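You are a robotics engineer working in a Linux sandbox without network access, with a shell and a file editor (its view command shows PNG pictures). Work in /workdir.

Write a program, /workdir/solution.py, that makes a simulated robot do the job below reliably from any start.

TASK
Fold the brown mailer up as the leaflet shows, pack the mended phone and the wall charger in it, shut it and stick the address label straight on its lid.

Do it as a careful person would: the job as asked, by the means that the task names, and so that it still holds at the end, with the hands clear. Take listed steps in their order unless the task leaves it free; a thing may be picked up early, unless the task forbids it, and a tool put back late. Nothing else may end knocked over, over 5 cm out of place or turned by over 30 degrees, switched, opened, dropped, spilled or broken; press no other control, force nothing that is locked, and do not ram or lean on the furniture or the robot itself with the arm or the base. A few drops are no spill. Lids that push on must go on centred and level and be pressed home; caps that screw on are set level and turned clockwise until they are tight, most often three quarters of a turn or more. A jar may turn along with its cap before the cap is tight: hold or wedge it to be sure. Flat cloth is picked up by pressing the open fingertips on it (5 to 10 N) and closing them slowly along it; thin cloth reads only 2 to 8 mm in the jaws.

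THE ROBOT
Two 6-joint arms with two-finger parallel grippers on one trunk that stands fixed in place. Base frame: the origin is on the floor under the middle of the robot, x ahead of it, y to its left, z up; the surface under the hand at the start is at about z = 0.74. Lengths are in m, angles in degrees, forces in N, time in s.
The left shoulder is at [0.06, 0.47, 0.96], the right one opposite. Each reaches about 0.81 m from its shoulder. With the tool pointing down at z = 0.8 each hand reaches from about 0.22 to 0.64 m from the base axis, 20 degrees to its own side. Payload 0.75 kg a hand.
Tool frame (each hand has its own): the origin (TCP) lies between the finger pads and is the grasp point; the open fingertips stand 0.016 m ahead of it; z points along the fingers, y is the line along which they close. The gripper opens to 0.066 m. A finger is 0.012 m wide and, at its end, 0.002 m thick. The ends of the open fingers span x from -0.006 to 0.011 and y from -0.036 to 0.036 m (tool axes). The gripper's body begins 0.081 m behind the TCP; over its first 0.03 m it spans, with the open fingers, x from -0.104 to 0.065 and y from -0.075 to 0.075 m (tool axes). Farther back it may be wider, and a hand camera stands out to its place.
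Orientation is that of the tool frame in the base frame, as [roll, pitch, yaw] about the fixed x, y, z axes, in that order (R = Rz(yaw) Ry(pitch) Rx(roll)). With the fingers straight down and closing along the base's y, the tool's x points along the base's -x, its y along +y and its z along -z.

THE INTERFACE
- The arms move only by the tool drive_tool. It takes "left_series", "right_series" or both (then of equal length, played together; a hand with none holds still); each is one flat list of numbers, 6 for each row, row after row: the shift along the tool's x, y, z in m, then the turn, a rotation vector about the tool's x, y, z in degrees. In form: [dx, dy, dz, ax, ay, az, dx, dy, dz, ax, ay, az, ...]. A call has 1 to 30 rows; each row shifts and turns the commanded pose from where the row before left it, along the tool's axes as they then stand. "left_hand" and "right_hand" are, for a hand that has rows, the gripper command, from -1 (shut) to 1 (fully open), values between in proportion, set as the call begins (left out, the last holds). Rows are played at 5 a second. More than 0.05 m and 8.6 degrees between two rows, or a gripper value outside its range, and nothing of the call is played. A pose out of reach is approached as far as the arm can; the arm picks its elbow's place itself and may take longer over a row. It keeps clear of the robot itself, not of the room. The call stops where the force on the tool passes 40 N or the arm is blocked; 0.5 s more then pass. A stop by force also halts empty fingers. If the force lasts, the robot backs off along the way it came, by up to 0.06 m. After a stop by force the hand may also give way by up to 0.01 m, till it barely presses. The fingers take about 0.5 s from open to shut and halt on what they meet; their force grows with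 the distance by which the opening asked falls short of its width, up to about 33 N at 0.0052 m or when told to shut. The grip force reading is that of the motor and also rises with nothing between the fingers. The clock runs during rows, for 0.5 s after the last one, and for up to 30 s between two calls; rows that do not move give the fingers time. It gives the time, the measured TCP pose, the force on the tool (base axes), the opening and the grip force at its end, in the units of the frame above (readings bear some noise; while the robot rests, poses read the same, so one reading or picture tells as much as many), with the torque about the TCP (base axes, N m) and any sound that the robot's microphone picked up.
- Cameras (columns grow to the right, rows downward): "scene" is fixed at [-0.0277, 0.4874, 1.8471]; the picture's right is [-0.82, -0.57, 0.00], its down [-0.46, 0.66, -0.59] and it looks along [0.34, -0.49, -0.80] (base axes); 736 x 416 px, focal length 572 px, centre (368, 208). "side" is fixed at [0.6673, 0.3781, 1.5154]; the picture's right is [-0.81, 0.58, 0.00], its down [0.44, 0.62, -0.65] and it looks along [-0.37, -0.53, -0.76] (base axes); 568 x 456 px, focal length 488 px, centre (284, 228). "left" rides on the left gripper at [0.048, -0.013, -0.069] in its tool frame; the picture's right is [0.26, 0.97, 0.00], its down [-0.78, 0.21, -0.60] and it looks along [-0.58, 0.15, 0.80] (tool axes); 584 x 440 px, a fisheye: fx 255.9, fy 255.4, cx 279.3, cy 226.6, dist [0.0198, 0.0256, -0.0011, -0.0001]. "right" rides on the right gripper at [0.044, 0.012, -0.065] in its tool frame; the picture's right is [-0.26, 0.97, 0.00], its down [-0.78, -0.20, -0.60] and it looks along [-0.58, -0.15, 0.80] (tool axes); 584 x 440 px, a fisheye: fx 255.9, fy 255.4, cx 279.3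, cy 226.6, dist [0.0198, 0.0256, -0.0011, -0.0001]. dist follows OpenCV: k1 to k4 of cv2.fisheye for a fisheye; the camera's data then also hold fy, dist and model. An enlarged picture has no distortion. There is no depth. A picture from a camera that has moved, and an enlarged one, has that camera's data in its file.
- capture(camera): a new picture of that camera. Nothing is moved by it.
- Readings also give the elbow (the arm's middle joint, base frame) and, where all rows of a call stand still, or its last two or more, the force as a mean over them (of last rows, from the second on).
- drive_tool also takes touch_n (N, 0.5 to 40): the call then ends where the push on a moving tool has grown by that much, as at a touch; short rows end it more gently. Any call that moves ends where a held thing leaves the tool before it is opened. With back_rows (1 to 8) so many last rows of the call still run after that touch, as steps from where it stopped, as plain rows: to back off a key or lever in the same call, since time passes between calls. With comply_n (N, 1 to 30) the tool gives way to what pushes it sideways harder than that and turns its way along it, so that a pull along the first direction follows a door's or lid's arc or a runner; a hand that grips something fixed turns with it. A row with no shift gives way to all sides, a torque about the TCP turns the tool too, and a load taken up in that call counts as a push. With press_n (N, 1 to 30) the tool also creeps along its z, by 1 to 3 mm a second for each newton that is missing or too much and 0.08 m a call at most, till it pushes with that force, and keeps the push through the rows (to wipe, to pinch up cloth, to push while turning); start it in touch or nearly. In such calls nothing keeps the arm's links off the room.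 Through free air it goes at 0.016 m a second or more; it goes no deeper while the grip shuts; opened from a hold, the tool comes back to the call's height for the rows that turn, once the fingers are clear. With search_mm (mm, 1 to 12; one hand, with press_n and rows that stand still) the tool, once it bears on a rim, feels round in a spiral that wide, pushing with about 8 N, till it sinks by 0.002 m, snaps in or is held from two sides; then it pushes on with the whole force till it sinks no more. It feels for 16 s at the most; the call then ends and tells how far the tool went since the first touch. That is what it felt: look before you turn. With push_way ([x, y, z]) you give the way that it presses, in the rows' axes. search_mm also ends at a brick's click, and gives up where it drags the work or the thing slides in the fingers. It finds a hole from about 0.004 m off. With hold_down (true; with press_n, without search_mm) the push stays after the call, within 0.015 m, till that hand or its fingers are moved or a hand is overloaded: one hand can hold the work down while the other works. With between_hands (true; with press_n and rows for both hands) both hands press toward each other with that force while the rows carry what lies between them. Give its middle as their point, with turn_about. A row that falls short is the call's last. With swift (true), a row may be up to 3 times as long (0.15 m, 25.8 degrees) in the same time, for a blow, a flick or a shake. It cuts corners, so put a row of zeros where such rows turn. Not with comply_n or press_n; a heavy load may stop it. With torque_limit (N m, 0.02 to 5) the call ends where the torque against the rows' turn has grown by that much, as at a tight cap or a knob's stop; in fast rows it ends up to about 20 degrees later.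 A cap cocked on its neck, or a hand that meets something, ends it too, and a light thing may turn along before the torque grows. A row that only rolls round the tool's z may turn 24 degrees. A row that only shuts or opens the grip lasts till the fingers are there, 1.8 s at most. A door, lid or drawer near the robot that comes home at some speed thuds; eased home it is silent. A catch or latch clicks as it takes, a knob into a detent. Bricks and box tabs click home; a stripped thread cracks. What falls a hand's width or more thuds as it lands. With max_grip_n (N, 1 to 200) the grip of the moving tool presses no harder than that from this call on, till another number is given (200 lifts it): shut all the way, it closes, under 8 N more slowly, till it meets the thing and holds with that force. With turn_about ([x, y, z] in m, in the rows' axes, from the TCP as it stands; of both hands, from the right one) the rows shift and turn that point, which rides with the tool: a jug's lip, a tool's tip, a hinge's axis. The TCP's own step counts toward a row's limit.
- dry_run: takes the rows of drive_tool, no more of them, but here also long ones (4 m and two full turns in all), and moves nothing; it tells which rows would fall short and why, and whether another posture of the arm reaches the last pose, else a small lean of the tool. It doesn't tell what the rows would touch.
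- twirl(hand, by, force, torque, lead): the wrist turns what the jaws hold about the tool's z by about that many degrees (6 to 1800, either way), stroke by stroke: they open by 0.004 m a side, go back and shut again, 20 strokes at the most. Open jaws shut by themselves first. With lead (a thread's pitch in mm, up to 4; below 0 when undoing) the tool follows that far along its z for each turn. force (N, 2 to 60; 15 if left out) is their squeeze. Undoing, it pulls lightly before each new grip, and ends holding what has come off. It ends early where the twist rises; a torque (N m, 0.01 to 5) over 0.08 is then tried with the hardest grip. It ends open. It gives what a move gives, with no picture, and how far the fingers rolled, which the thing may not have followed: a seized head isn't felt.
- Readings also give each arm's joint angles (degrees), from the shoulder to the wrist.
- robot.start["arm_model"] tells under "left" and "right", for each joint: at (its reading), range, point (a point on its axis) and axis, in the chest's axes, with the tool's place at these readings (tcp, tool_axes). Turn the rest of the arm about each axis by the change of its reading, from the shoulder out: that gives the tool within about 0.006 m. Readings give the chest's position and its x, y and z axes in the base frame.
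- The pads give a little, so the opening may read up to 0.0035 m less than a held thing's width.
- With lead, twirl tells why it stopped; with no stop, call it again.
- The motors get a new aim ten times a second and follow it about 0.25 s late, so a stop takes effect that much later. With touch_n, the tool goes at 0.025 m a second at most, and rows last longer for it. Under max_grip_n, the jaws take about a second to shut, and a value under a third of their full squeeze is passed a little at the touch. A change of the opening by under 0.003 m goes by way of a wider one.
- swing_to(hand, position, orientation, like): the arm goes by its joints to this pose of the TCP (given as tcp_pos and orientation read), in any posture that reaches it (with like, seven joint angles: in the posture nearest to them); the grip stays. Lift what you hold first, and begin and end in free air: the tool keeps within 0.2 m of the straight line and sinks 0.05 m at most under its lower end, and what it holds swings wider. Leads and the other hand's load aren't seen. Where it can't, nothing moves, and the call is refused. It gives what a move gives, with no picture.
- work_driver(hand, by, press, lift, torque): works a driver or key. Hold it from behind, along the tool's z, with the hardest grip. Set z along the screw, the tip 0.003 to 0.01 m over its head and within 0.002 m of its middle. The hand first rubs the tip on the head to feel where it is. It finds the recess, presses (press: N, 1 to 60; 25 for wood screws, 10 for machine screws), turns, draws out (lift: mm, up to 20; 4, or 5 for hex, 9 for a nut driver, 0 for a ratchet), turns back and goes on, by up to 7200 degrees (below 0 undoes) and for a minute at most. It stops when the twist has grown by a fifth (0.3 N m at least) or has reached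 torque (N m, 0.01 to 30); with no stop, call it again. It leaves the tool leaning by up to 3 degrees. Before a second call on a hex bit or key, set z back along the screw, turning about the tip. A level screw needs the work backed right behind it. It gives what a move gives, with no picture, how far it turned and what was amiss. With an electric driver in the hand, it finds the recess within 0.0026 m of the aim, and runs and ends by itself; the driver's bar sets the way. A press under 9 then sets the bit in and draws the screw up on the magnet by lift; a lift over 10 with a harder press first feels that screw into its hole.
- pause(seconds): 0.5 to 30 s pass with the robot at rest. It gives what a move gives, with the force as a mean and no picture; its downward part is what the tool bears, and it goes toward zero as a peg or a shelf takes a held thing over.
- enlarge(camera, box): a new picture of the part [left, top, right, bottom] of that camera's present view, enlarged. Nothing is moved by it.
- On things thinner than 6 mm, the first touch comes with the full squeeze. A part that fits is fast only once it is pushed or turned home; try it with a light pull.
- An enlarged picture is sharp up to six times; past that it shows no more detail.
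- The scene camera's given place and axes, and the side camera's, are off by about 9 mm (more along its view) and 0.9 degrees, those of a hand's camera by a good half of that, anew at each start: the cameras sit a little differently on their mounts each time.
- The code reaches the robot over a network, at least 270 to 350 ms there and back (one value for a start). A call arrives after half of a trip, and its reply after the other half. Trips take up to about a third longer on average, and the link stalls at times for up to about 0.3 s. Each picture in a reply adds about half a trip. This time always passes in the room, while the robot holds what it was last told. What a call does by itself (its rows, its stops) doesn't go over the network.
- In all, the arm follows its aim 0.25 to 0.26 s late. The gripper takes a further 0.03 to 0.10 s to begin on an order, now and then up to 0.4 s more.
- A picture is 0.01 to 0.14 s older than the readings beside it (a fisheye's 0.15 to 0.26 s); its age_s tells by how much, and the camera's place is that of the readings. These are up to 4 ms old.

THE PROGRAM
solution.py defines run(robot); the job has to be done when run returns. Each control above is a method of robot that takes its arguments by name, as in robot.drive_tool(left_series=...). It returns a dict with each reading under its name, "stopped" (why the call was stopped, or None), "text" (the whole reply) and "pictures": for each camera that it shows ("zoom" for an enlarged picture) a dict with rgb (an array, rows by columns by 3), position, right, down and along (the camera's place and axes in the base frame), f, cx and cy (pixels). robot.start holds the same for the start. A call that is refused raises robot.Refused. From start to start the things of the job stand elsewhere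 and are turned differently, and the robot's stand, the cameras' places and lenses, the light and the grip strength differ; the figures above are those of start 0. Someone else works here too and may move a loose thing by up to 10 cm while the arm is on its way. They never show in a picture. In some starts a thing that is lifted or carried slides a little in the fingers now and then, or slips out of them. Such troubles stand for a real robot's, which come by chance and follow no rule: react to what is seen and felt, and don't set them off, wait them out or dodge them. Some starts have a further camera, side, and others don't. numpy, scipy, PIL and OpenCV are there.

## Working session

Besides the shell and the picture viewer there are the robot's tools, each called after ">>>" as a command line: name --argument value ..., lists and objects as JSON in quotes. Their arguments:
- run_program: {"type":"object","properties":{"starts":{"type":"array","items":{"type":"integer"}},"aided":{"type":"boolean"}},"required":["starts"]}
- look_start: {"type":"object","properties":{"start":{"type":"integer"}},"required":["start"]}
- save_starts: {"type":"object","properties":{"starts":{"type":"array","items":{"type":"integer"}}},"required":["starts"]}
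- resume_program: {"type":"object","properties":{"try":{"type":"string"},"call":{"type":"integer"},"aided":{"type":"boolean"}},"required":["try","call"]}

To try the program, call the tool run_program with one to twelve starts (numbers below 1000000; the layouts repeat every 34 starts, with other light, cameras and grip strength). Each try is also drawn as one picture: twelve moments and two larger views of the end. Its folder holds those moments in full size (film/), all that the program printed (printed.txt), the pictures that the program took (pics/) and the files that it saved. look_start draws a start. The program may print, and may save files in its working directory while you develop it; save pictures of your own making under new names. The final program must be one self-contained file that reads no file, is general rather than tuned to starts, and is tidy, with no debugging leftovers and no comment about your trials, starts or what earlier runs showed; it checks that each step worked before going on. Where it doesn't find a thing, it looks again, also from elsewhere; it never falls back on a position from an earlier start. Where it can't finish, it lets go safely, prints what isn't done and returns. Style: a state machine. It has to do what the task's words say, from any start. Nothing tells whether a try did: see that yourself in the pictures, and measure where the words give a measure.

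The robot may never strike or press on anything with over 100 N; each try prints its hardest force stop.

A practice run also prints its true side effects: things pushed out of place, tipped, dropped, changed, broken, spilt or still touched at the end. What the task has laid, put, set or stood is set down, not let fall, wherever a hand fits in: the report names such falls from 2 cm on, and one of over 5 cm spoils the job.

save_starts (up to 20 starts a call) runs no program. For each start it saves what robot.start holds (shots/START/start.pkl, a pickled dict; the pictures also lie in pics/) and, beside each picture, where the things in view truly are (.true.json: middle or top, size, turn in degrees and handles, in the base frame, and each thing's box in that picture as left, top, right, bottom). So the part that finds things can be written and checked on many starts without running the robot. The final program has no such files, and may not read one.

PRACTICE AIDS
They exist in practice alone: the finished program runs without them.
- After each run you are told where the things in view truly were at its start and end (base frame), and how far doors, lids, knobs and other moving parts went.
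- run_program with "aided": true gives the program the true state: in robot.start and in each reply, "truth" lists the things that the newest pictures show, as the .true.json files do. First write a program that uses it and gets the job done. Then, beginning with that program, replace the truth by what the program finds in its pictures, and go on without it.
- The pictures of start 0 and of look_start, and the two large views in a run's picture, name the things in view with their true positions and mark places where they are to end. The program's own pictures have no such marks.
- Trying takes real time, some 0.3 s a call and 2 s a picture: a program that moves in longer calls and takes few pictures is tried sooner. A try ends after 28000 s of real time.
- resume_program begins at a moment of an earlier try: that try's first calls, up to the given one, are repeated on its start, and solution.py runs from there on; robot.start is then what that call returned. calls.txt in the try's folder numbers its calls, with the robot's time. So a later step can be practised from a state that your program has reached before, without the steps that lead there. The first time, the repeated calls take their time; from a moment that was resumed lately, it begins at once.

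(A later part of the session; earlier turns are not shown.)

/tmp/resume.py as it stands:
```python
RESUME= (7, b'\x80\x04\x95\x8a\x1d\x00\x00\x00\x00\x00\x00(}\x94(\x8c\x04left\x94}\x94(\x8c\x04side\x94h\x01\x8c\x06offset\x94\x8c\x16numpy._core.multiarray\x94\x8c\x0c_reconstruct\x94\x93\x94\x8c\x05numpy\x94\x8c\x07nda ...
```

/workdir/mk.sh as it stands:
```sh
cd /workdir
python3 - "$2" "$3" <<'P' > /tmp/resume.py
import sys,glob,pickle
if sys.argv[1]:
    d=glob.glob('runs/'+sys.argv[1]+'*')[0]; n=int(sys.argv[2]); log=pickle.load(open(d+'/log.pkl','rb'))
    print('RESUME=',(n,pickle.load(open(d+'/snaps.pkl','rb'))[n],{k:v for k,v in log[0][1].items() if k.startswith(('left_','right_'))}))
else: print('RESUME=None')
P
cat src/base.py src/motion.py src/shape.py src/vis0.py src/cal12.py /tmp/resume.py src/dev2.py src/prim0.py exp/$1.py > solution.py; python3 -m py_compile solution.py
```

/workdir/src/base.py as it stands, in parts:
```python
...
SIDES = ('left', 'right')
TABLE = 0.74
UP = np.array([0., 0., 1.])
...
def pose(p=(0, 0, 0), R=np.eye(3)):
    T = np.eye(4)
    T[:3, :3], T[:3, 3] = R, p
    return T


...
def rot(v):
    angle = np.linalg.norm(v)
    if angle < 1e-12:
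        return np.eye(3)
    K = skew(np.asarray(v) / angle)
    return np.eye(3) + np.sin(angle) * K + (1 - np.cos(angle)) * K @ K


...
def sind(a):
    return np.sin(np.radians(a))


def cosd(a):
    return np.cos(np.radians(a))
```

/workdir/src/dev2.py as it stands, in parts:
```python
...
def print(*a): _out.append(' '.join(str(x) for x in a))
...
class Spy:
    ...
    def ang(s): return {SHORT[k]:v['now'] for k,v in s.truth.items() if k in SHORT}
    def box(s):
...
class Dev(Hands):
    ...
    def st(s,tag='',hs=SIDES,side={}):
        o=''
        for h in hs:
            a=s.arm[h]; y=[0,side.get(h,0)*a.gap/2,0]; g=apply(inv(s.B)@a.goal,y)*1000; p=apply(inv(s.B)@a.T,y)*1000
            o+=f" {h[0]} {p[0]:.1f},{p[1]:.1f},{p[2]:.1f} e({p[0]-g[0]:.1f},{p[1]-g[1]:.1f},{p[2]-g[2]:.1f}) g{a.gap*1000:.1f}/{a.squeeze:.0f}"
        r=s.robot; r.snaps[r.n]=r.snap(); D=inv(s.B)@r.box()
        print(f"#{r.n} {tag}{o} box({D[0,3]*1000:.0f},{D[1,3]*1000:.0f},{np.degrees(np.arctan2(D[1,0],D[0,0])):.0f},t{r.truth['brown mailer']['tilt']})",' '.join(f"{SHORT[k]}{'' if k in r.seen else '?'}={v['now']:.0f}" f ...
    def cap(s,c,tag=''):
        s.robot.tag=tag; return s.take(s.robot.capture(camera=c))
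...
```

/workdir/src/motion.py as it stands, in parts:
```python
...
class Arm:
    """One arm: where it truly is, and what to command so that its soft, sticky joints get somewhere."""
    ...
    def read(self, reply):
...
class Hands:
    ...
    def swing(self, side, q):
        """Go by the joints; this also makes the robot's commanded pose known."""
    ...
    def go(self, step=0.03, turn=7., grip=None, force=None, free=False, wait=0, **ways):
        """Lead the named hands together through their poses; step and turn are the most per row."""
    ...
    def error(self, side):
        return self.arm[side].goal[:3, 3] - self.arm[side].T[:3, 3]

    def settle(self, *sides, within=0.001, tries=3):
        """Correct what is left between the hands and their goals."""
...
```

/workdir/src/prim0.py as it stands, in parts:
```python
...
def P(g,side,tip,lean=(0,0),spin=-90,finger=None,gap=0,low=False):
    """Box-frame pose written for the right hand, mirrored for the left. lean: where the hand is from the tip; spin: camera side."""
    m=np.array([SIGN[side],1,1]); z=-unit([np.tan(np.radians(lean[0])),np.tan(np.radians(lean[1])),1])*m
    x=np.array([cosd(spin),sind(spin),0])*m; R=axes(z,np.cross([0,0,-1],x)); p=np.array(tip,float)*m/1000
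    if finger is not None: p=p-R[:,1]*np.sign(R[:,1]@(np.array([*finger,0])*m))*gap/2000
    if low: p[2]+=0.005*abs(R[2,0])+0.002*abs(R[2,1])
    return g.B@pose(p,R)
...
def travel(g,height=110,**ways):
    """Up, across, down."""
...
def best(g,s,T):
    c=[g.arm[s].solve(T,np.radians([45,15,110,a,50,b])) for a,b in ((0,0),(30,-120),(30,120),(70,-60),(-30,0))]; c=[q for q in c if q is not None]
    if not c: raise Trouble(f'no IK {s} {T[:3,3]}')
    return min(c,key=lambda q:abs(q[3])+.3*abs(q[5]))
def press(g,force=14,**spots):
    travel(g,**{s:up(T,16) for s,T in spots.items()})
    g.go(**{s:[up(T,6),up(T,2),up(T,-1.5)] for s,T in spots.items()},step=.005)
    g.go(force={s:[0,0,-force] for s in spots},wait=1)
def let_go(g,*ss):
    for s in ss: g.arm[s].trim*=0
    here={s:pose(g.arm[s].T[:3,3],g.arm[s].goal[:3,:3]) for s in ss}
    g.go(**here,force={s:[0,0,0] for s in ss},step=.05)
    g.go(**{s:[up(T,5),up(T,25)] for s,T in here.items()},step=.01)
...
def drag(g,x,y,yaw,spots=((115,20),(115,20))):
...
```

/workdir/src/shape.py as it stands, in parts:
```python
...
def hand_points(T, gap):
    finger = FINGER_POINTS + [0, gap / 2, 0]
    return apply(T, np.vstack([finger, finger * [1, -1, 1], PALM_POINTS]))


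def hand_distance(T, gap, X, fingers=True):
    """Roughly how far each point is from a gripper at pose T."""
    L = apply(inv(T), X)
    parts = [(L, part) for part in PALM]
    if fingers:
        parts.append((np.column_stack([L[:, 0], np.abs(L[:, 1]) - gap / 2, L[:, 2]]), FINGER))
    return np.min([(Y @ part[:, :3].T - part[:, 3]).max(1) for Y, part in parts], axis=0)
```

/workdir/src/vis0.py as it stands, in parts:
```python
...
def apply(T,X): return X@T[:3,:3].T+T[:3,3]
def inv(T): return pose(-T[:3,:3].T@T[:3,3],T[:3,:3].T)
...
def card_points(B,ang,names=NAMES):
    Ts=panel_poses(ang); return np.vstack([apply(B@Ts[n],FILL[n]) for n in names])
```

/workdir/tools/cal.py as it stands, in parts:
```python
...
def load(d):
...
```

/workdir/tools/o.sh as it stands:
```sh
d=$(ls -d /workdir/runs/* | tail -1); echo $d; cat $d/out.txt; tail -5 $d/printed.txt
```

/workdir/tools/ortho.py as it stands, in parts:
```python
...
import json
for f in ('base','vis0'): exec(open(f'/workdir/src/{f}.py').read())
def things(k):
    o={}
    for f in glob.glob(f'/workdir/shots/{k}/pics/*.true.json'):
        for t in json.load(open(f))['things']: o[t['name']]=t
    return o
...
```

```bash
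cd /workdir; cat > exp/f2.py <<'P'
def main(g,robot):
    for s in SIDES: g.swing(s,best(g,s,P(g,s,[150,20,130],(20,-10))))
    g.go(grip={'left':0,'right':0})
    drag(g,.285,-.03,-92,((115,20),(115,20))); g.st('dragged')
    press(g,20,left=P(g,'left',[40,20,2.6],(25,-10),low=True)); g.st('hold')
    s='right'; S={s:-1}; r=171; g.go(grip={s:.066})
    travel(g,right=P(g,s,[80,222,25],(15,0),-90,(1,0),66)); g.st('ready')
    for lu,F,mode in ((6,2,'slow'),(15,2,'slow'),(6,3.5,'slow'),(25,2,'slow'),(10,2,'fast')):
        print('---',lu,F,mode); dz=-2
        H=lambda u,w,dz=0: P(g,s,[u,51.5+r*cosd(w),r*sind(w)+dz],(lu,0),-90,(1,0),66,True)
        g.go(right=H(78,0,14),free=True); 
        g.go(right=[H(78,0,5),H(78,0,2),H(78,0,dz)],step=.005); g.st('down',[s],S)
        f=-g.B[:3,0]*F
        g.go(right=H(71,0,dz),force={s:f},step=.002,wait=1); g.st('push',[s],S)
        if mode=='slow':
            for w in (1,2,2,2,4,4,7,7):
                g.go(right=H(71,w),step=.004); g.st('carry',[s],S); print('     ',robot.t,robot.ang().get('back'),robot.ang().get('lid'))
                if abs(g.error(s)[1])>.010: break
            g.go(right=H(85,9),force={s:[0,0,0]})
        else:
            g.go(right=[H(71,w) for w in (4,14,28,42)],step=.049); g.st('carry',[s],S)
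            g.go(right=H(95,42),force={s:[0,0,0]}); g.st('off')
        g.B=robot.box()
P
sh mk.sh f2
```

```text
(no output)
```

>>> run_program --starts '[12]' --aided true

```text
start 12: the program ran to its end; ended at 57 s after 41 calls; force stops 0; side effects: rp mailer is still touched; picture: runs/019_start12/film.png
truly, at the start (base frame, m): brown mailer middle [0.332, -0.066, 0.741], turned -85.0 degrees; mended phone middle [0.288, -0.341, 0.748], turned -37.0 degrees; brown mailer inside top [0.336, -0.066, 0.743], turned -85.0 degrees; wall charger middle [0.555, -0.262, 0.749], turned -54.0 degrees; address label middle [0.515, 0.187, 0.815], turned -56.0 degrees; brown mailer left outer wall middle [0.321, 0.051, 0.741], turned to -0.0 degrees (shut 90.0, open 0.0); brown mailer left wall top middle [0.318, 0.084, 0.741], turned to -0.0 degrees (shut 90.0, open 0.0); brown mailer left back ear middle [0.401, 0.048, 0.741], turned to 0.0 degrees (shut 90.0, open 0.0); brown mailer left inner wall middle [0.315, 0.116, 0.741], turned to -0.0 degrees (shut 90.0, open 0.0); brown mailer left front ear middle [0.243, 0.034, 0.741], turned to -0.0 degrees (shut 90.0, open 0.0); brown mailer left lid wing middle [0.483, 0.046, 0.741], turned to 0.0 degrees (shut 90.0, open 0.0); brown mailer back wall middle [0.412, -0.059, 0.741], turned to -0.0 degrees (shut 90.0, open 0.0); brown mailer front wall middle [0.251, -0.073, 0.741], turned to 0.0 degrees (shut 90.0, open 0.0); brown mailer right inner wall middle [0.348, -0.248, 0.741], turned to -0.0 degrees (shut 90.0, open 0.0); brown mailer right wall top middle [0.345, -0.217, 0.741], turned to -0.0 degrees (shut 90.0, open 0.0); brown mailer right outer wall middle [0.342, -0.184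, 0.741], turned to -0.0 degrees (shut 90.0, open 0.0)
truly, at the end (base frame, m): brown mailer middle [0.29, -0.031, 0.741], turned -89.0 degrees; mended phone middle [0.288, -0.341, 0.748], turned -37.0 degrees; brown mailer inside top [0.294, -0.031, 0.743], turned -89.0 degrees; wall charger middle [0.555, -0.262, 0.749], turned -54.0 degrees; address label middle [0.515, 0.187, 0.815], turned -56.0 degrees; brown mailer tuck flap middle [0.526, -0.026, 0.742], turned to 0.0 degrees (shut 90.0, open 0.0); brown mailer left outer wall middle [0.287, 0.087, 0.742], turned to 0.1 degrees (shut 90.0, open 0.0); brown mailer back wall middle [0.371, -0.029, 0.741], turned to 0.0 degrees (shut 90.0, open 0.0); brown mailer right lid wing middle [0.452, -0.126, 0.742], turned to 0.1 degrees (shut 90.0, open 0.0); brown mailer lid middle [0.45, -0.028, 0.742], turned to -0.0 degrees (shut 90.0, open 0.0); brown mailer left back ear middle [0.367, 0.078, 0.742], turned to 0.2 degrees (shut 90.0, open 0.0); brown mailer left wall top middle [0.287, 0.12, 0.742], turned to 0.2 degrees (shut 90.0, open 0.0); brown mailer front wall middle [0.209, -0.032, 0.742], turned to 0.1 degrees (shut 90.0, open 0.0); brown mailer left front ear middle [0.208, 0.075, 0.742], turned to 0.1 degrees (shut 90.0, open 0.0); brown mailer left inner wall middle [0.286, 0.152, 0.742], turned to -0.0 degrees (shut 90.0, open 0.0); brown mailer left lid wing middle [0.448, 0.071, 0.742], turned to 0.1 degrees (shut 90.0, open 0.0)
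truly, parts that move: brown mailer left outer wall turns from 90 (shut) to 0 (open) degrees: -0 at the start, -0 to 0.2 on the way, 0.1 at the end; brown mailer left wall top turns from 90 (shut) to 0 (open) degrees: -0 at the start, -0 to 0.2 on the way, 0.2 at the end; brown mailer left back ear turns from 90 (shut) to 0 (open) degrees: 0 at the start, 0 to 0.2 on the way, 0.2 at the end; brown mailer left inner wall turns from 90 (shut) to 0 (open) degrees: -0 at the start, -0 to -0 on the way, -0 at the end; brown mailer left front ear turns from 90 (shut) to 0 (open) degrees: -0 at the start, -0 to 0.1 on the way, 0.1 at the end; brown mailer left lid wing turns from 90 (shut) to 0 (open) degrees: 0 at the start, 0 to 0.1 on the way, 0.1 at the end; brown mailer back wall turns from 90 (shut) to 0 (open) degrees: -0 at the start, -0 to 4.3 on the way, 0 at the end; brown mailer front wall turns from 90 (shut) to 0 (open) degrees: 0 at the start, 0 to 0.1 on the way, 0.1 at the end
```

```bash
cd /workdir; sh tools/o.sh
```

```text
/workdir/runs/019_start12
#8 pressed l -116.3,19.2,2.4 e(-1.3,-0.8,-0.2) g0.0/26 r 117.7,19.6,2.3 e(2.7,-0.4,-0.4) g0.2/26 box(1,0,0,t0) 
#10 dragged l -117.2,19.9,2.8 e(-2.2,-0.1,0.2) g0.0/26 r 115.8,18.0,2.3 e(0.8,-2.0,-0.3) g0.2/26 box(2,3,1,t0) 
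#10 settled l -117.2,19.9,2.8 e(-2.2,-0.1,0.2) g0.0/26 r 115.8,18.0,2.3 e(0.8,-2.0,-0.3) g0.2/26 box(2,3,1,t0) 
#10 settled l -117.2,19.9,2.8 e(-2.2,-0.1,0.2) g0.0/26 r 115.8,18.0,2.3 e(0.8,-2.0,-0.3) g0.2/26 box(2,3,1,t0) 
box [ 0.2879 -0.0322] -91.23353098477871
#13 dragged l -120.4,17.8,26.8 e(-1.3,-0.7,-1.0) g0.0/26 r 112.2,12.6,28.4 e(-1.7,-0.9,1.1) g0.2/26 box(0,0,0,t0) 
#18 hold l -40.8,19.7,2.4 e(-0.8,-0.3,-0.4) g0.0/26 r 112.5,12.6,29.0 e(-1.3,-0.9,1.7) g0.2/26 box(-0,-0,-0,t0) 
#22 ready l -41.0,19.6,2.4 e(-1.0,-0.4,-0.3) g0.0/26 r 48.7,222.9,31.7 e(0.6,0.9,-1.9) g65.8/0 box(-1,-0,-0,t0) 
--- 6 2 slow
#24 down r 78.7,219.1,-0.7 e(0.8,-3.4,1.1) g65.8/0 box(-1,-1,-0,t0) 
#25 push r 69.6,222.0,-0.8 e(-1.3,-0.5,1.0) g65.8/0 box(-1,-0,0,t0) 
#26 carry r 66.4,222.5,6.2 e(-4.5,0.1,3.0) g65.8/0 box(-1,1,1,t0) back=2 lid=1
      38.2 1.6 0.9
#27 carry r 54.8,214.4,11.3 e(-16.1,-8.0,5.1) g65.8/0 box(-1,1,1,t0) 
      39.2 0.1 0.6
--- 15 2 slow
#30 down r 78.7,222.6,-0.2 e(0.8,0.1,1.2) g65.8/0 box(0,0,0,t0) 
#31 push r 67.9,222.2,-0.1 e(-3.0,-0.3,1.3) g65.8/0 box(-0,1,1,t0) 
#32 carry r 66.5,223.0,7.3 e(-4.4,0.5,3.8) g65.8/0 box(-0,1,1,t0) back=2 lid=1
      46.2 2.3 1.4
#33 carry r 66.0,223.2,9.9 e(-4.9,0.8,3.3) g65.8/0 box(-0,1,1,t0) back=3 lid=2
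      47.2 2.9 1.8
#34 carry r 65.8,223.2,10.3 e(-5.1,0.8,3.8) g65.8/0 box(-0,1,1,t0) back=3 lid=2
      48.2 3.1 1.9
#35 carry r 65.4,223.0,10.7 e(-5.5,0.6,4.2) g65.8/0 box(-0,1,1,t0) back=3 lid=2
      49.2 3.1 2.0
#36 carry r 65.8,221.5,15.6 e(-5.1,-0.5,3.2) g65.8/0 box(-0,1,1,t0) back=4 lid=3
      50.5 4.3 2.9
#37 carry r 65.6,221.1,15.8 e(-5.3,-1.0,3.4) g65.8/0 box(-0,1,1,t0) back=4 lid=3
      51.5 4.3 2.9
#38 carry r 58.2,208.9,20.8 e(-12.7,-12.3,-0.6) g65.8/0 box(-0,1,1,t0) 
      53.0 0.0 -0.0
--- 6 3.5 slow
#41 down r 79.9,219.0,-0.7 e(2.0,-3.5,1.1) g65.8/0 box(0,0,-0,t0) 
Traceback (most recent call last):
  File "solution.py", line 542, in run
    try: main(g,robot)
         ~~~~^^^^^^^^^
  File "solution.py", line 603, in main
    g.go(right=H(71,0,dz),force={s:f},step=.002,wait=1); g.st('push',[s],S)
    ~~~~^^^^^^^^^^^^^^^^^^^^^^^^^^^^^^^^^^^^^^^^^^^^^^^
  File "solution.py", line 221, in go
    aims = {s: self.joint_path(s, path) for s, path in paths.items()}
               ~~~~~~~~~~~~~~~^^^^^^^^^
  File "solution.py", line 243, in joint_path
    raise Trouble(f'the {side} hand cannot reach {np.round(T[:3, 3], 3)}')
<run_path>.Trouble: the right hand cannot reach [ 0.513 -0.07   0.742]
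```

```bash
cd /workdir
python3 tools/ortho.py 'range(0,20)'; python3 - <<'P'
import sys; sys.path.insert(0,'/workdir/tools'); sys.argv=['x']
from ortho import *
names=set()
for k in range(34): names|=set(things(k))
print([n for n in names if 'mailer' not in n])
P
```

```text
['mended phone', 'address label', 'wall charger', 'label feeder']
```

View /workdir/view/a.png

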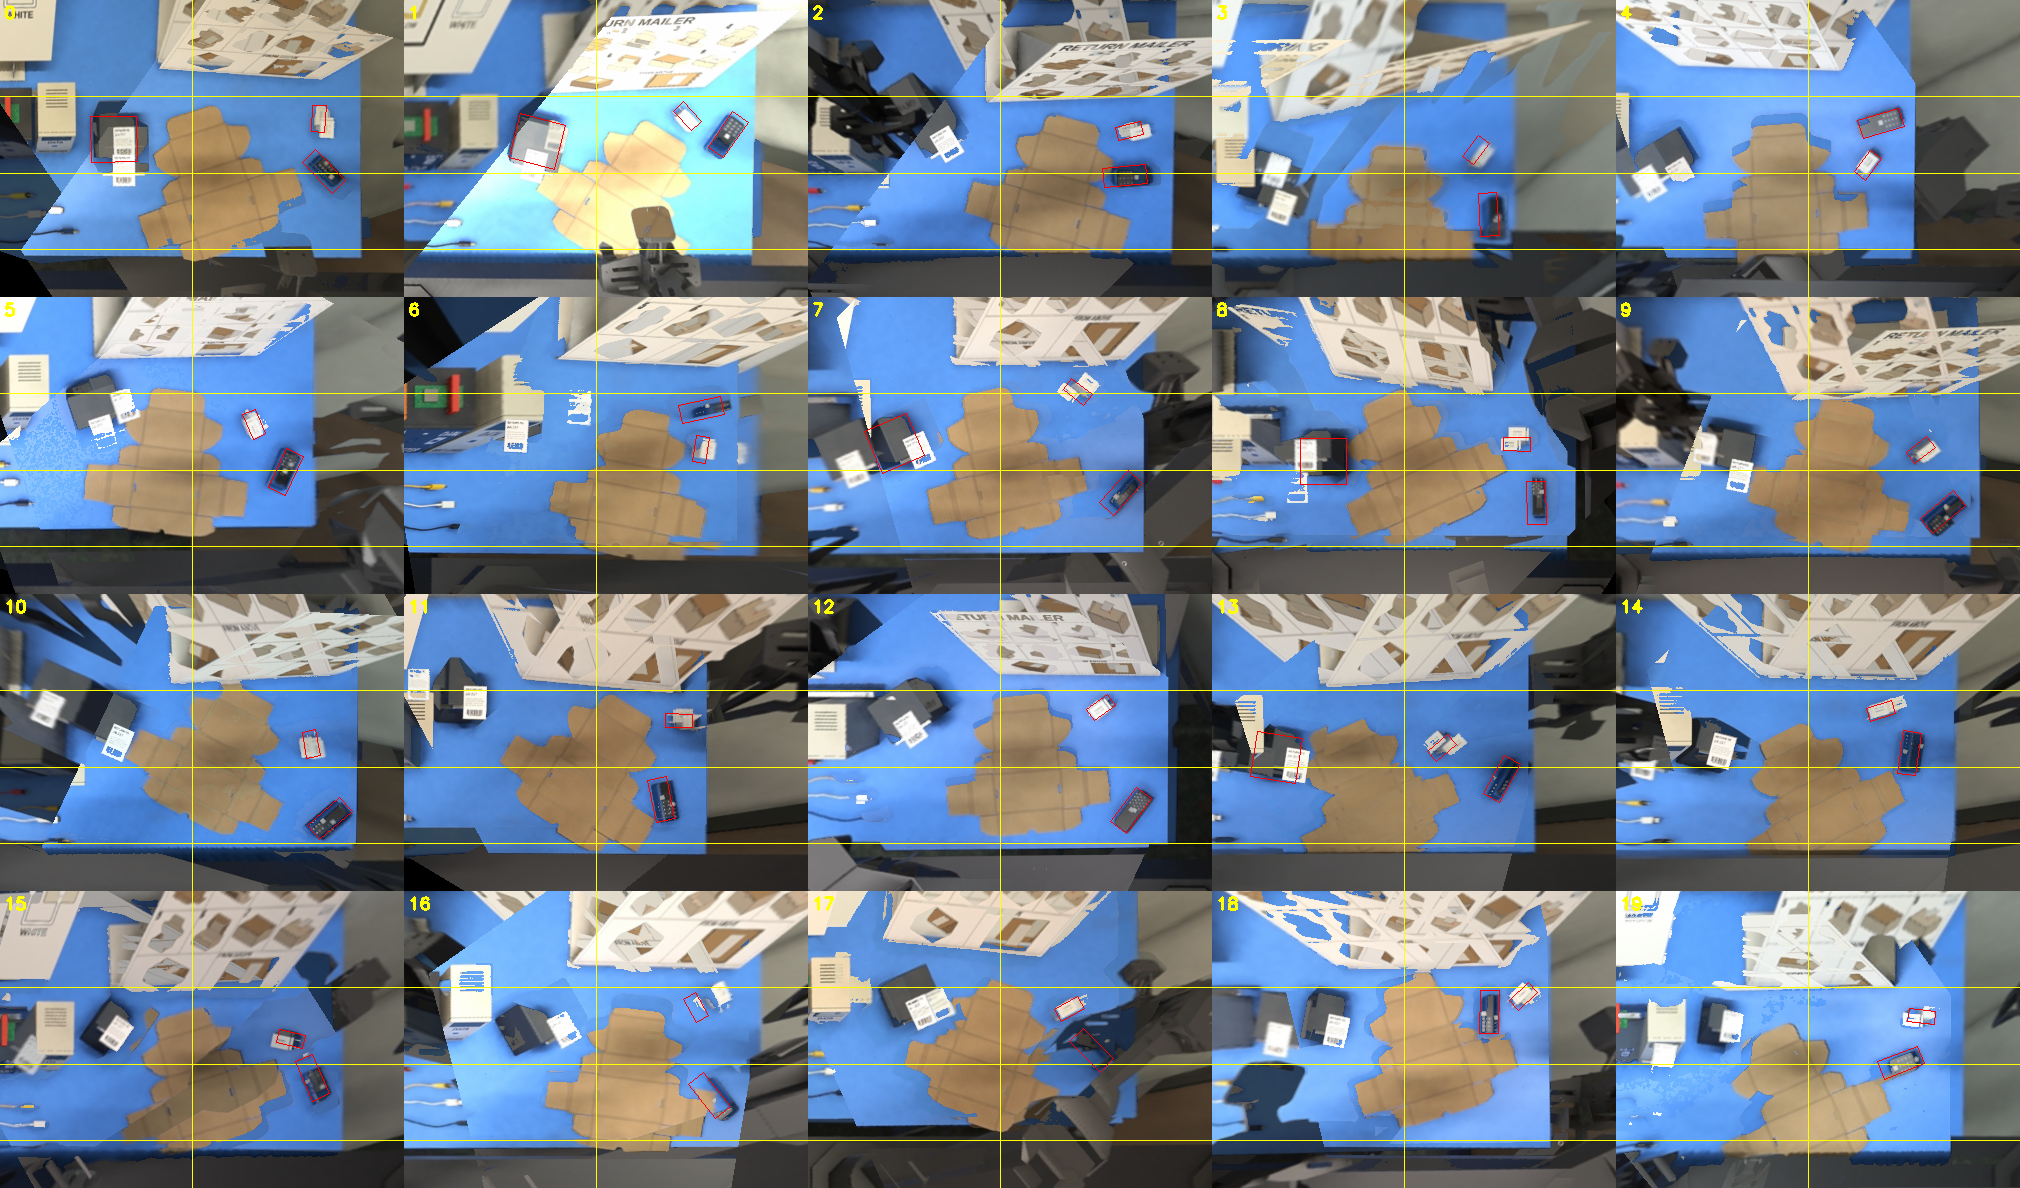

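```bash
cd /workdir; cat > exp/f3.py <<'P'
def main(g,robot):
    if not RESUME:
        for s in SIDES: g.swing(s,best(g,s,P(g,s,[150,20,130],(20,-10))))
        g.go(grip={'left':0,'right':0})
        drag(g,.36,-.03,-90,((115,20),(115,20))); g.st('dragged')
        press(g,22,left=P(g,'left',[40,10,2.6],(25,5),low=True)); g.st('hold')
        g.go(grip={'right':.066})
        travel(g,right=P(g,'right',[55,-116,25],(0,-12),180,(0,-1),66)); g.st('ready')
    s='right'; S={s:-1}; V=g.B[:3,1]
    for F,lean in ((4,12),(7,12),(9,12)):
        print('---',F); dz=-2
        H=lambda v,z,l=lean: P(g,s,[55,v,z],(0,-l),180,(0,-1),66,True)
        A=lambda w,l=lean: H(-51.5-58.5*cosd(w),58.5*sind(w),l)
        g.go(right=H(-116,14),free=True); 
        g.go(right=[H(-116,5),H(-116,2),H(-116,dz)],step=.005); g.st('down',[s],S)
        g.go(right=H(-110,dz),force={s:V*F,'left':-V*F/2-22*UP},step=.0015,wait=1); g.st('push',side=S)
        for w,f in ((3,1),(6,1),(12,1),(20,.7),(30,.4),(45,.2),(60,.1)):
            g.go(right=A(w),force={s:V*F*f,'left':-V*F*f/2-22*UP},step=.004); g.st('carry %d'%w,[s],S)
            if w>5 and robot.ang()['front']<1: break
        else:
            g.cap('right','up'); g.go(right=H(-125,30),force={s:[0,0,0]}); g.st('off'); return
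        g.go(right=H(-116,20),force={s:[0,0,0],'left':-22*UP}); g.B=robot.box()
P
sh mk.sh f3
```

```text
(no output)
```

>>> run_program --starts '[12]' --aided true

```text
start 12: the program ran to its end; ended at 36 s after 25 calls; force stops 0; side effects: rp mailer is still touched; picture: runs/020_start12/film.png
truly, at the start (base frame, m): brown mailer middle [0.332, -0.066, 0.741], turned -85.0 degrees; mended phone middle [0.288, -0.341, 0.748], turned -37.0 degrees; brown mailer inside top [0.336, -0.066, 0.743], turned -85.0 degrees; wall charger middle [0.555, -0.262, 0.749], turned -54.0 degrees; address label middle [0.515, 0.187, 0.815], turned -56.0 degrees; brown mailer left outer wall middle [0.321, 0.051, 0.741], turned to -0.0 degrees (shut 90.0, open 0.0); brown mailer left wall top middle [0.318, 0.084, 0.741], turned to -0.0 degrees (shut 90.0, open 0.0); brown mailer left back ear middle [0.401, 0.048, 0.741], turned to 0.0 degrees (shut 90.0, open 0.0); brown mailer left inner wall middle [0.315, 0.116, 0.741], turned to -0.0 degrees (shut 90.0, open 0.0); brown mailer left front ear middle [0.243, 0.034, 0.741], turned to -0.0 degrees (shut 90.0, open 0.0); brown mailer left lid wing middle [0.483, 0.046, 0.741], turned to 0.0 degrees (shut 90.0, open 0.0); brown mailer back wall middle [0.412, -0.059, 0.741], turned to -0.0 degrees (shut 90.0, open 0.0); brown mailer front wall middle [0.251, -0.073, 0.741], turned to 0.0 degrees (shut 90.0, open 0.0); brown mailer right inner wall middle [0.348, -0.248, 0.741], turned to -0.0 degrees (shut 90.0, open 0.0); brown mailer right wall top middle [0.345, -0.217, 0.741], turned to -0.0 degrees (shut 90.0, open 0.0); brown mailer right outer wall middle [0.342, -0.184, 0.741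], turned to -0.0 degrees (shut 90.0, open 0.0)
truly, at the end (base frame, m): brown mailer middle [0.36, -0.03, 0.741], turned -90.0 degrees; mended phone middle [0.288, -0.341, 0.748], turned -37.0 degrees; brown mailer inside top [0.364, -0.03, 0.743], turned -90.0 degrees; wall charger middle [0.555, -0.262, 0.749], turned -54.0 degrees; address label middle [0.515, 0.187, 0.815], turned -56.0 degrees; brown mailer right front ear middle [0.281, -0.138, 0.742], turned to 0.0 degrees (shut 90.0, open 0.0); brown mailer front wall middle [0.279, -0.031, 0.742], turned to 0.1 degrees (shut 90.0, open 0.0); brown mailer left outer wall middle [0.359, 0.088, 0.741], turned to 0.0 degrees (shut 90.0, open 0.0); brown mailer back wall middle [0.441, -0.029, 0.741], turned to 0.0 degrees (shut 90.0, open 0.0); brown mailer left back ear middle [0.439, 0.078, 0.741], turned to 0.0 degrees (shut 90.0, open 0.0); brown mailer left wall top middle [0.359, 0.121, 0.742], turned to 0.2 degrees (shut 90.0, open 0.0); brown mailer right outer wall middle [0.361, -0.148, 0.741], turned to 0.0 degrees (shut 90.0, open 0.0); brown mailer left front ear middle [0.279, 0.077, 0.742], turned to 0.0 degrees (shut 90.0, open 0.0); brown mailer right wall top middle [0.361, -0.181, 0.742], turned to 0.3 degrees (shut 90.0, open 0.0); brown mailer left inner wall middle [0.358, 0.153, 0.742], turned to -0.0 degrees (shut 90.0, open 0.0); brown mailer right inner wall middle [0.361, -0.213, 0.742], turned to -0.0 degrees (shut 90.0, open 0.0)
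truly, parts that move: brown mailer left outer wall turns from 90 (shut) to 0 (open) degrees: -0 at the start, -0 to -0 on the way, 0 at the end; brown mailer left wall top turns from 90 (shut) to 0 (open) degrees: -0 at the start, -0 to 0.2 on the way, 0.2 at the end; brown mailer left back ear turns from 90 (shut) to 0 (open) degrees: 0 at the start, 0 to 0 on the way, 0 at the end; brown mailer left inner wall turns from 90 (shut) to 0 (open) degrees: -0 at the start, -0 to -0 on the way, -0 at the end; brown mailer left front ear turns from 90 (shut) to 0 (open) degrees: -0 at the start, -0 to -0 on the way, 0 at the end; brown mailer left lid wing turns from 90 (shut) to 0 (open) degrees: 0 at the start, 0 to 0 on the way, 0 at the end; brown mailer back wall turns from 90 (shut) to 0 (open) degrees: -0 at the start, -0 to -0 on the way, 0 at the end; brown mailer front wall turns from 90 (shut) to 0 (open) degrees: 0 at the start, 0 to 0.1 on the way, 0.1 at the end
```

```bash
cd /workdir; sh tools/o.sh
```

```text
/workdir/runs/020_start12
#8 pressed l -115.1,18.5,2.5 e(-0.1,-1.5,-0.1) g0.0/25 r 116.6,20.2,2.6 e(1.6,0.2,-0.1) g0.0/26 box(0,0,0,t0) 
#10 dragged l -119.4,20.9,3.0 e(-4.4,0.9,0.4) g0.0/25 r 115.9,20.3,2.4 e(0.9,0.3,-0.2) g0.0/26 box(1,-1,0,t0) 
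#10 settled l -119.4,20.9,3.0 e(-4.4,0.9,0.4) g0.0/25 r 115.9,20.3,2.4 e(0.9,0.3,-0.2) g0.0/26 box(1,-1,0,t0) 
#10 settled l -119.4,20.9,3.0 e(-4.4,0.9,0.4) g0.0/25 r 115.9,20.3,2.4 e(0.9,0.3,-0.2) g0.0/26 box(1,-1,0,t0) 
box [ 0.3599 -0.0304] -89.38316303078403
#13 dragged l -120.8,21.8,27.8 e(-1.3,-0.5,-0.2) g0.0/26 r 115.1,19.8,29.1 e(-0.6,0.7,1.7) g0.0/26 box(0,0,0,t0) 
#18 hold l -41.1,10.1,1.5 e(-1.1,0.1,-0.9) g0.0/26 r 115.4,19.8,29.8 e(-0.3,0.6,2.3) g0.0/26 box(0,-0,0,t0) 
#22 ready l -41.2,10.1,1.4 e(-1.2,0.1,-0.9) g0.0/26 r 55.3,-83.7,30.5 e(0.3,0.0,-1.3) g66.2/0 box(-0,-0,0,t0) 
--- 4
Traceback (most recent call last):
  File "solution.py", line 542, in run
    try: main(g,robot)
         ~~~~^^^^^^^^^
  File "solution.py", line 604, in main
    g.go(right=[H(-116,5),H(-116,2),H(-116,dz)],step=.005); g.st('down',[s],S)
    ~~~~^^^^^^^^^^^^^^^^^^^^^^^^^^^^^^^^^^^^^^^^^^^^^^^^^^
  File "solution.py", line 236, in go
    return self.play(commands, wait, options)
           ~~~~~~~~~^^^^^^^^^^^^^^^^^^^^^^^^^
  File "solution.py", line 263, in play
    raise Trouble(reply['stopped'] or short[0])
<run_path>.Trouble: right hand out of reach, approached as far as the arm can: row 4 (row 4: the arm would meet the robot's body; short by 0.004 m and 0.0 degrees)
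```

```bash
cd /workdir; sed -i 's/for F,lean in ((4,12),(7,12),(9,12)):/for F,lean in ((4,5),(7,5),(9,5)):/; s/g.go(right=A(w),force/g.go(right=A(w,lean+min(w,20)*.7),force/' exp/f3.py; sh mk.sh f3 020 22
```

```text
(no output)
```

>>> resume_program --try "runs/020_start12" --call 22 --aided true

```text
start 12: the program ran to its end; ended at 41 s after 6 calls; force stops 0; side effects: rp mailer is still touched; picture: runs/021_start12/film.png
truly, at the start (base frame, m): brown mailer middle [0.332, -0.066, 0.741], turned -85.0 degrees; mended phone middle [0.288, -0.341, 0.748], turned -37.0 degrees; brown mailer inside top [0.336, -0.066, 0.743], turned -85.0 degrees; wall charger middle [0.555, -0.262, 0.749], turned -54.0 degrees; address label middle [0.515, 0.187, 0.815], turned -56.0 degrees; brown mailer left outer wall middle [0.321, 0.051, 0.741], turned to -0.0 degrees (shut 90.0, open 0.0); brown mailer left wall top middle [0.318, 0.084, 0.741], turned to -0.0 degrees (shut 90.0, open 0.0); brown mailer left back ear middle [0.401, 0.048, 0.741], turned to 0.0 degrees (shut 90.0, open 0.0); brown mailer left inner wall middle [0.315, 0.116, 0.741], turned to -0.0 degrees (shut 90.0, open 0.0); brown mailer left front ear middle [0.243, 0.034, 0.741], turned to -0.0 degrees (shut 90.0, open 0.0); brown mailer left lid wing middle [0.483, 0.046, 0.741], turned to 0.0 degrees (shut 90.0, open 0.0); brown mailer back wall middle [0.412, -0.059, 0.741], turned to -0.0 degrees (shut 90.0, open 0.0); brown mailer front wall middle [0.251, -0.073, 0.741], turned to 0.0 degrees (shut 90.0, open 0.0); brown mailer right inner wall middle [0.348, -0.248, 0.741], turned to -0.0 degrees (shut 90.0, open 0.0); brown mailer right wall top middle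 [0.345, -0.217, 0.741], turned to -0.0 degrees (shut 90.0, open 0.0); brown mailer right outer wall middle [0.342, -0.184, 0.741], turned to -0.0 degrees (shut 90.0, open 0.0)
truly, at the end (base frame, m): brown mailer middle [0.364, -0.029, 0.741], turned -87.0 degrees; mended phone middle [0.288, -0.341, 0.748], turned -37.0 degrees; brown mailer inside top [0.368, -0.028, 0.743], turned -87.0 degrees; wall charger middle [0.555, -0.262, 0.749], turned -54.0 degrees; address label middle [0.515, 0.187, 0.815], turned -56.0 degrees; brown mailer right front ear middle [0.291, -0.14, 0.746], turned to 0.0 degrees (shut 90.0, open 0.0); brown mailer front wall middle [0.283, -0.033, 0.746], turned to 9.5 degrees (shut 90.0, open 0.0); brown mailer left outer wall middle [0.357, 0.089, 0.742], turned to 0.4 degrees (shut 90.0, open 0.0); brown mailer back wall middle [0.445, -0.024, 0.742], turned to 0.1 degrees (shut 90.0, open 0.0); brown mailer left back ear middle [0.437, 0.083, 0.742], turned to 0.0 degrees (shut 90.0, open 0.0); brown mailer right outer wall middle [0.37, -0.146, 0.742], turned to 0.5 degrees (shut 90.0, open 0.0); brown mailer left wall top middle [0.355, 0.122, 0.742], turned to 0.2 degrees (shut 90.0, open 0.0); brown mailer left front ear middle [0.278, 0.074, 0.746], turned to 0.0 degrees (shut 90.0, open 0.0); brown mailer right wall top middle [0.372, -0.179, 0.742], turned to 0.3 degrees (shut 90.0, open 0.0); brown mailer left inner wall middle [0.353, 0.154, 0.742], turned to -0.0 degrees (shut 90.0, open 0.0); brown mailer right inner wall middle [0.374, -0.211, 0.742], turned to -0.0 degrees (shut 90.0, open 0.0)
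truly, parts that move: brown mailer left outer wall turns from 90 (shut) to 0 (open) degrees: -0 at the start, -0 to 0.6 on the way, 0.4 at the end; brown mailer left wall top turns from 90 (shut) to 0 (open) degrees: -0 at the start, -0 to 0.2 on the way, 0.2 at the end; brown mailer left back ear turns from 90 (shut) to 0 (open) degrees: 0 at the start, 0 to 0 on the way, 0 at the end; brown mailer left inner wall turns from 90 (shut) to 0 (open) degrees: -0 at the start, -0 to -0 on the way, -0 at the end; brown mailer left front ear turns from 90 (shut) to 0 (open) degrees: -0 at the start, -0 to -0 on the way, 0 at the end; brown mailer left lid wing turns from 90 (shut) to 0 (open) degrees: 0 at the start, 0 to 0.1 on the way, 0.1 at the end; brown mailer back wall turns from 90 (shut) to 0 (open) degrees: -0 at the start, -0 to 0.1 on the way, 0.1 at the end; brown mailer front wall turns from 90 (shut) to 0 (open) degrees: 0 at the start, 0 to 10.9 on the way, 9.5 at the end
```

```bash
cd /workdir; sh tools/o.sh
```

```text
/workdir/runs/021_start12
--- 4
#24 down r 55.2,-115.2,-0.6 e(0.2,0.8,1.2) g66.0/0 box(-1,-0,0,t0) 
#25 push l -43.2,13.0,1.6 e(-3.2,3.0,-0.8) g0.0/26 r 58.6,-107.7,-1.4 e(3.6,2.3,0.4) g66.0/0 box(-1,1,1,t0) 
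#26 carry 3 r 61.1,-104.1,1.5 e(6.1,5.9,-1.8) g66.0/0 box(-2,3,2,t0) front=3
#27 carry 6 r 61.4,-103.5,4.1 e(6.4,6.2,-2.4) g66.0/0 box(-2,4,2,t0) front=6
#28 carry 12 r 61.7,-102.4,9.5 e(6.7,6.3,-3.1) g66.0/0 box(-2,4,3,t0) front=11
Traceback (most recent call last):
  File "solution.py", line 542, in run
    try: main(g,robot)
         ~~~~^^^^^^^^^
  File "solution.py", line 607, in main
    g.go(right=A(w,lean+min(w,20)*.7),force={s:V*F*f,'left':-V*F*f/2-22*UP},step=.004); g.st('carry %d'%w,[s],S)
    ~~~~^^^^^^^^^^^^^^^^^^^^^^^^^^^^^^^^^^^^^^^^^^^^^^^^^^^^^^^^^^^^^^^^^^^^^^^^^^^^^^
  File "solution.py", line 221, in go
    aims = {s: self.joint_path(s, path) for s, path in paths.items()}
               ~~~~~~~~~~~~~~~^^^^^^^^^
  File "solution.py", line 243, in joint_path
    raise Trouble(f'the {side} hand cannot reach {np.round(T[:3, 3], 3)}')
<run_path>.Trouble: the right hand cannot reach [ 0.284 -0.086  0.764]
```

```bash
cd /workdir
cat > tools/plan.py <<'P'
import sys; RESUME=None
for f in ('base','motion','shape','vis0','cal12','prim0'): exec(open(f'/workdir/src/{f}.py').read())
import pickle
np.set_printoptions(precision=0,suppress=True,linewidth=170)
START=pickle.load(open('/workdir/shots/12/start.pkl','rb'))
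class G: pass
g=G(); g.arm={s:Arm(s,START) for s in SIDES}
def setbox(x,y,yaw): g.B=pose([x,y,TABLE],rot([0,0,np.radians(yaw)]))
setbox(.36,-.03,-90)
def ik(s,T):
    try: return np.degrees(best(g,s,T))
    except Trouble: return None
def report(tag,ang,B=None,**hands):
    X=card_points(g.B if B is None else B,ang); o=tag
    for s,(T,gap) in hands.items():
        Pts=hand_points(T,gap); low=Pts[Pts[:,2]<.835]
        o+=f' | {s[0]} q{ik(s,T)} card {hand_distance(T,gap,X,False).min()*1000:.0f} tab {(Pts[40:,2].min()-TABLE)*1000:.0f} x {low[:,0].min()*1000 if len(low) else 999:.0f}'
    if len(hands)==2:
        (A,a),(Bq,b)=hands.values(); o+=f' | hh {min(hand_distance(A,a,hand_points(Bq,b)).min(),hand_distance(Bq,b,hand_points(A,a)).min())*1000:.0f}'
    print(o)
P
cat > /tmp/p1.py <<'P'
exec(open('/workdir/tools/plan.py').read())
for spin in (0,180):
  for w,l in ((0,5),(20,18),(60,25),(90,20)):
    T=P(g,'right',[30,-51.5-58.5*cosd(w),58.5*sind(w)*.8],(0,-l),spin,(0,-1),66)
    report(f'{spin} {w}',{'front':w},right=(T,.066),left=(P(g,'left',[-20,38,2.6],(25,15),-90),0))
P
python3 /tmp/p1.py
```

```text
0 0 | r q[ 64.  39.  92.  -6.  47. -22.] card 81 tab 82 x 198 | l q[48. 66. 42. 30. 65. 40.] card 28 tab 43 x 356 | hh 9
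0 20 | r q[ 69.  35.  97. -25.  44.  -4.] card 77 tab 85 x 185 | l q[48. 66. 42. 30. 65. 40.] card 28 tab 43 x 356 | hh 28
0 60 | r q[ 69.  32.  97. -33.  46.   2.] card 71 tab 101 x 229 | l q[48. 66. 42. 30. 65. 40.] card 28 tab 43 x 356 | hh 20
0 90 | r q[ 64.  34.  91. -24.  48. -11.] card 69 tab 114 x 263 | l q[48. 66. 42. 30. 65. 40.] card 28 tab 43 x 356 | hh -5
180 0 | r q[ 63.  38.  94.  -6.  46. 158.] card 81 tab 82 x 198 | l q[48. 66. 42. 30. 65. 40.] card 28 tab 43 x 356 | hh 9
180 20 | r q[ 69.  34.  99. 155. -43.  -4.] card 77 tab 85 x 185 | l q[48. 66. 42. 30. 65. 40.] card 28 tab 43 x 356 | hh 28
180 60 | r qNone card 71 tab 101 x 229 | l q[48. 66. 42. 30. 65. 40.] card 28 tab 43 x 356 | hh 20
180 90 | r q[ 63.  33.  93. -25.  47. 169.] card 69 tab 114 x 263 | l q[48. 66. 42. 30. 65. 40.] card 28 tab 43 x 356 | hh -5
```

```bash
cd /workdir; cat > exp/f4.py <<'P'
def main(g,robot):
    s='right'; S={s:1}
    let_go(g,'left'); g.B=robot.box()
    g.go(grip={'right':.066},left=P(g,'left',[200,20,130],(20,-10)))
    I=lambda z,w,v=-48: P(g,s,[40,v,z],(0,w),0,(0,1),66)
    travel(g,right=I(25,-1)); g.st('ready')
    for N,F in ((18,4),(18,7),(18,11)):
        print('---',N,F)
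        g.go(right=I(14,-1),free=True,grip={s:.066}); g.go(right=I(7,-1),step=.004); g.settle(s,within=.0015,tries=2)
        g.go(right=I(1.5,-1),step=.003); g.go(force={s:-N*UP},wait=1); g.st('down',[s],S)
        print('  outer',apply(inv(g.B)@g.arm[s].T,[0,-.033,0])*1000)
        g.go(grip={s:.05},max_grip_n=F,wait=6); g.st('squeezed',[s],S)
        gap=g.arm[s].gap*1000; v=-48
        I2=lambda w: P(g,s,[40,v,1.5],(0,w),0,(0,1),gap)
        for w in (3,7,12,20,30,40):
            g.go(right=I2(w),turn=3); g.st('turn %d'%w,[s],S)
            if w>5 and robot.ang()['front']<1: break
        g.cap('right','up')
        g.go(grip={s:.066},wait=2,max_grip_n=200); g.st('open',[s],S)
        g.go(right=I2(0),turn=5); g.st('back',[s],S)
        if robot.ang()['front']>5: return
        let_go(g,s); g.B=robot.box()
P
sh mk.sh f4 020 22
```

```text
(no output)
```

>>> resume_program --try "runs/020_start12" --call 22 --aided true

```text
start 12: the program ran to its end; ended at 108 s after 45 calls; force stops 0; side effects: none; picture: runs/022_start12/film.png
truly, at the start (base frame, m): brown mailer middle [0.332, -0.066, 0.741], turned -85.0 degrees; mended phone middle [0.288, -0.341, 0.748], turned -37.0 degrees; brown mailer inside top [0.336, -0.066, 0.743], turned -85.0 degrees; wall charger middle [0.555, -0.262, 0.749], turned -54.0 degrees; address label middle [0.515, 0.187, 0.815], turned -56.0 degrees; brown mailer left outer wall middle [0.321, 0.051, 0.741], turned to -0.0 degrees (shut 90.0, open 0.0); brown mailer left wall top middle [0.318, 0.084, 0.741], turned to -0.0 degrees (shut 90.0, open 0.0); brown mailer left back ear middle [0.401, 0.048, 0.741], turned to 0.0 degrees (shut 90.0, open 0.0); brown mailer left inner wall middle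 [0.315, 0.116, 0.741], turned to -0.0 degrees (shut 90.0, open 0.0); brown mailer left front ear middle [0.243, 0.034, 0.741], turned to -0.0 degrees (shut 90.0, open 0.0); brown mailer left lid wing middle [0.483, 0.046, 0.741], turned to 0.0 degrees (shut 90.0, open 0.0); brown mailer back wall middle [0.412, -0.059, 0.741], turned to -0.0 degrees (shut 90.0, open 0.0); brown mailer front wall middle [0.251, -0.073, 0.741], turned to 0.0 degrees (shut 90.0, open 0.0); brown mailer right inner wall middle [0.348, -0.248, 0.741], turned to -0.0 degrees (shut 90.0, open 0.0); brown mailer right wall top middle [0.345, -0.217, 0.741], turned to -0.0 degrees (shut 90.0, open 0.0); brown mailer right outer wall middle [0.342, -0.184, 0.741], turned to -0.0 degrees (shut 90.0, open 0.0)
truly, at the end (base frame, m): brown mailer middle [0.361, -0.029, 0.742], turned -89.0 degrees; mended phone middle [0.288, -0.341, 0.748], turned -37.0 degrees; brown mailer inside top [0.365, -0.029, 0.743], turned -89.0 degrees; wall charger middle [0.555, -0.262, 0.749], turned -54.0 degrees; address label middle [0.515, 0.187, 0.815], turned -56.0 degrees; brown mailer front wall middle [0.28, -0.031, 0.742], turned to 0.3 degrees (shut 90.0, open 0.0); brown mailer right front ear middle [0.284, -0.138, 0.742], turned to 0.1 degrees (shut 90.0, open 0.0); brown mailer right outer wall middle [0.364, -0.147, 0.742], turned to 0.5 degrees (shut 90.0, open 0.0); brown mailer right wall top middle [0.364, -0.18, 0.742], turned to 0.2 degrees (shut 90.0, open 0.0); brown mailer left inner wall middle [0.357, 0.153, 0.742], turned to -0.1 degrees (shut 90.0, open 0.0); brown mailer left front ear middle [0.279, 0.076, 0.742], turned to 0.4 degrees (shut 90.0, open 0.0); brown mailer left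 wall top middle [0.358, 0.121, 0.742], turned to -0.0 degrees (shut 90.0, open 0.0); brown mailer back wall middle [0.442, -0.028, 0.742], turned to -0.0 degrees (shut 90.0, open 0.0); brown mailer right inner wall middle [0.365, -0.212, 0.743], turned to -0.0 degrees (shut 90.0, open 0.0); brown mailer left outer wall middle [0.359, 0.089, 0.742], turned to 0.2 degrees (shut 90.0, open 0.0); brown mailer right back ear middle [0.443, -0.135, 0.742], turned to 0.1 degrees (shut 90.0, open 0.0)
truly, parts that move: brown mailer left outer wall turns from 90 (shut) to 0 (open) degrees: -0 at the start, -0 to 0.6 on the way, 0.2 at the end; brown mailer left wall top turns from 90 (shut) to 0 (open) degrees: -0 at the start, -0 to 0.2 on the way, -0 at the end; brown mailer left back ear turns from 90 (shut) to 0 (open) degrees: 0 at the start, 0 to 0 on the way, 0 at the end; brown mailer left inner wall turns from 90 (shut) to 0 (open) degrees: -0 at the start, -0.1 to -0 on the way, -0.1 at the end; brown mailer left front ear turns from 90 (shut) to 0 (open) degrees: -0 at the start, -0 to 0.4 on the way, 0.4 at the end; brown mailer left lid wing turns from 90 (shut) to 0 (open) degrees: 0 at the start, 0 to 0 on the way, 0 at the end; brown mailer back wall turns from 90 (shut) to 0 (open) degrees: -0 at the start, -0 to 0.1 on the way, -0 at the end; brown mailer front wall turns from 90 (shut) to 0 (open) degrees: 0 at the start, 0 to 0.5 on the way, 0.3 at the end
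```

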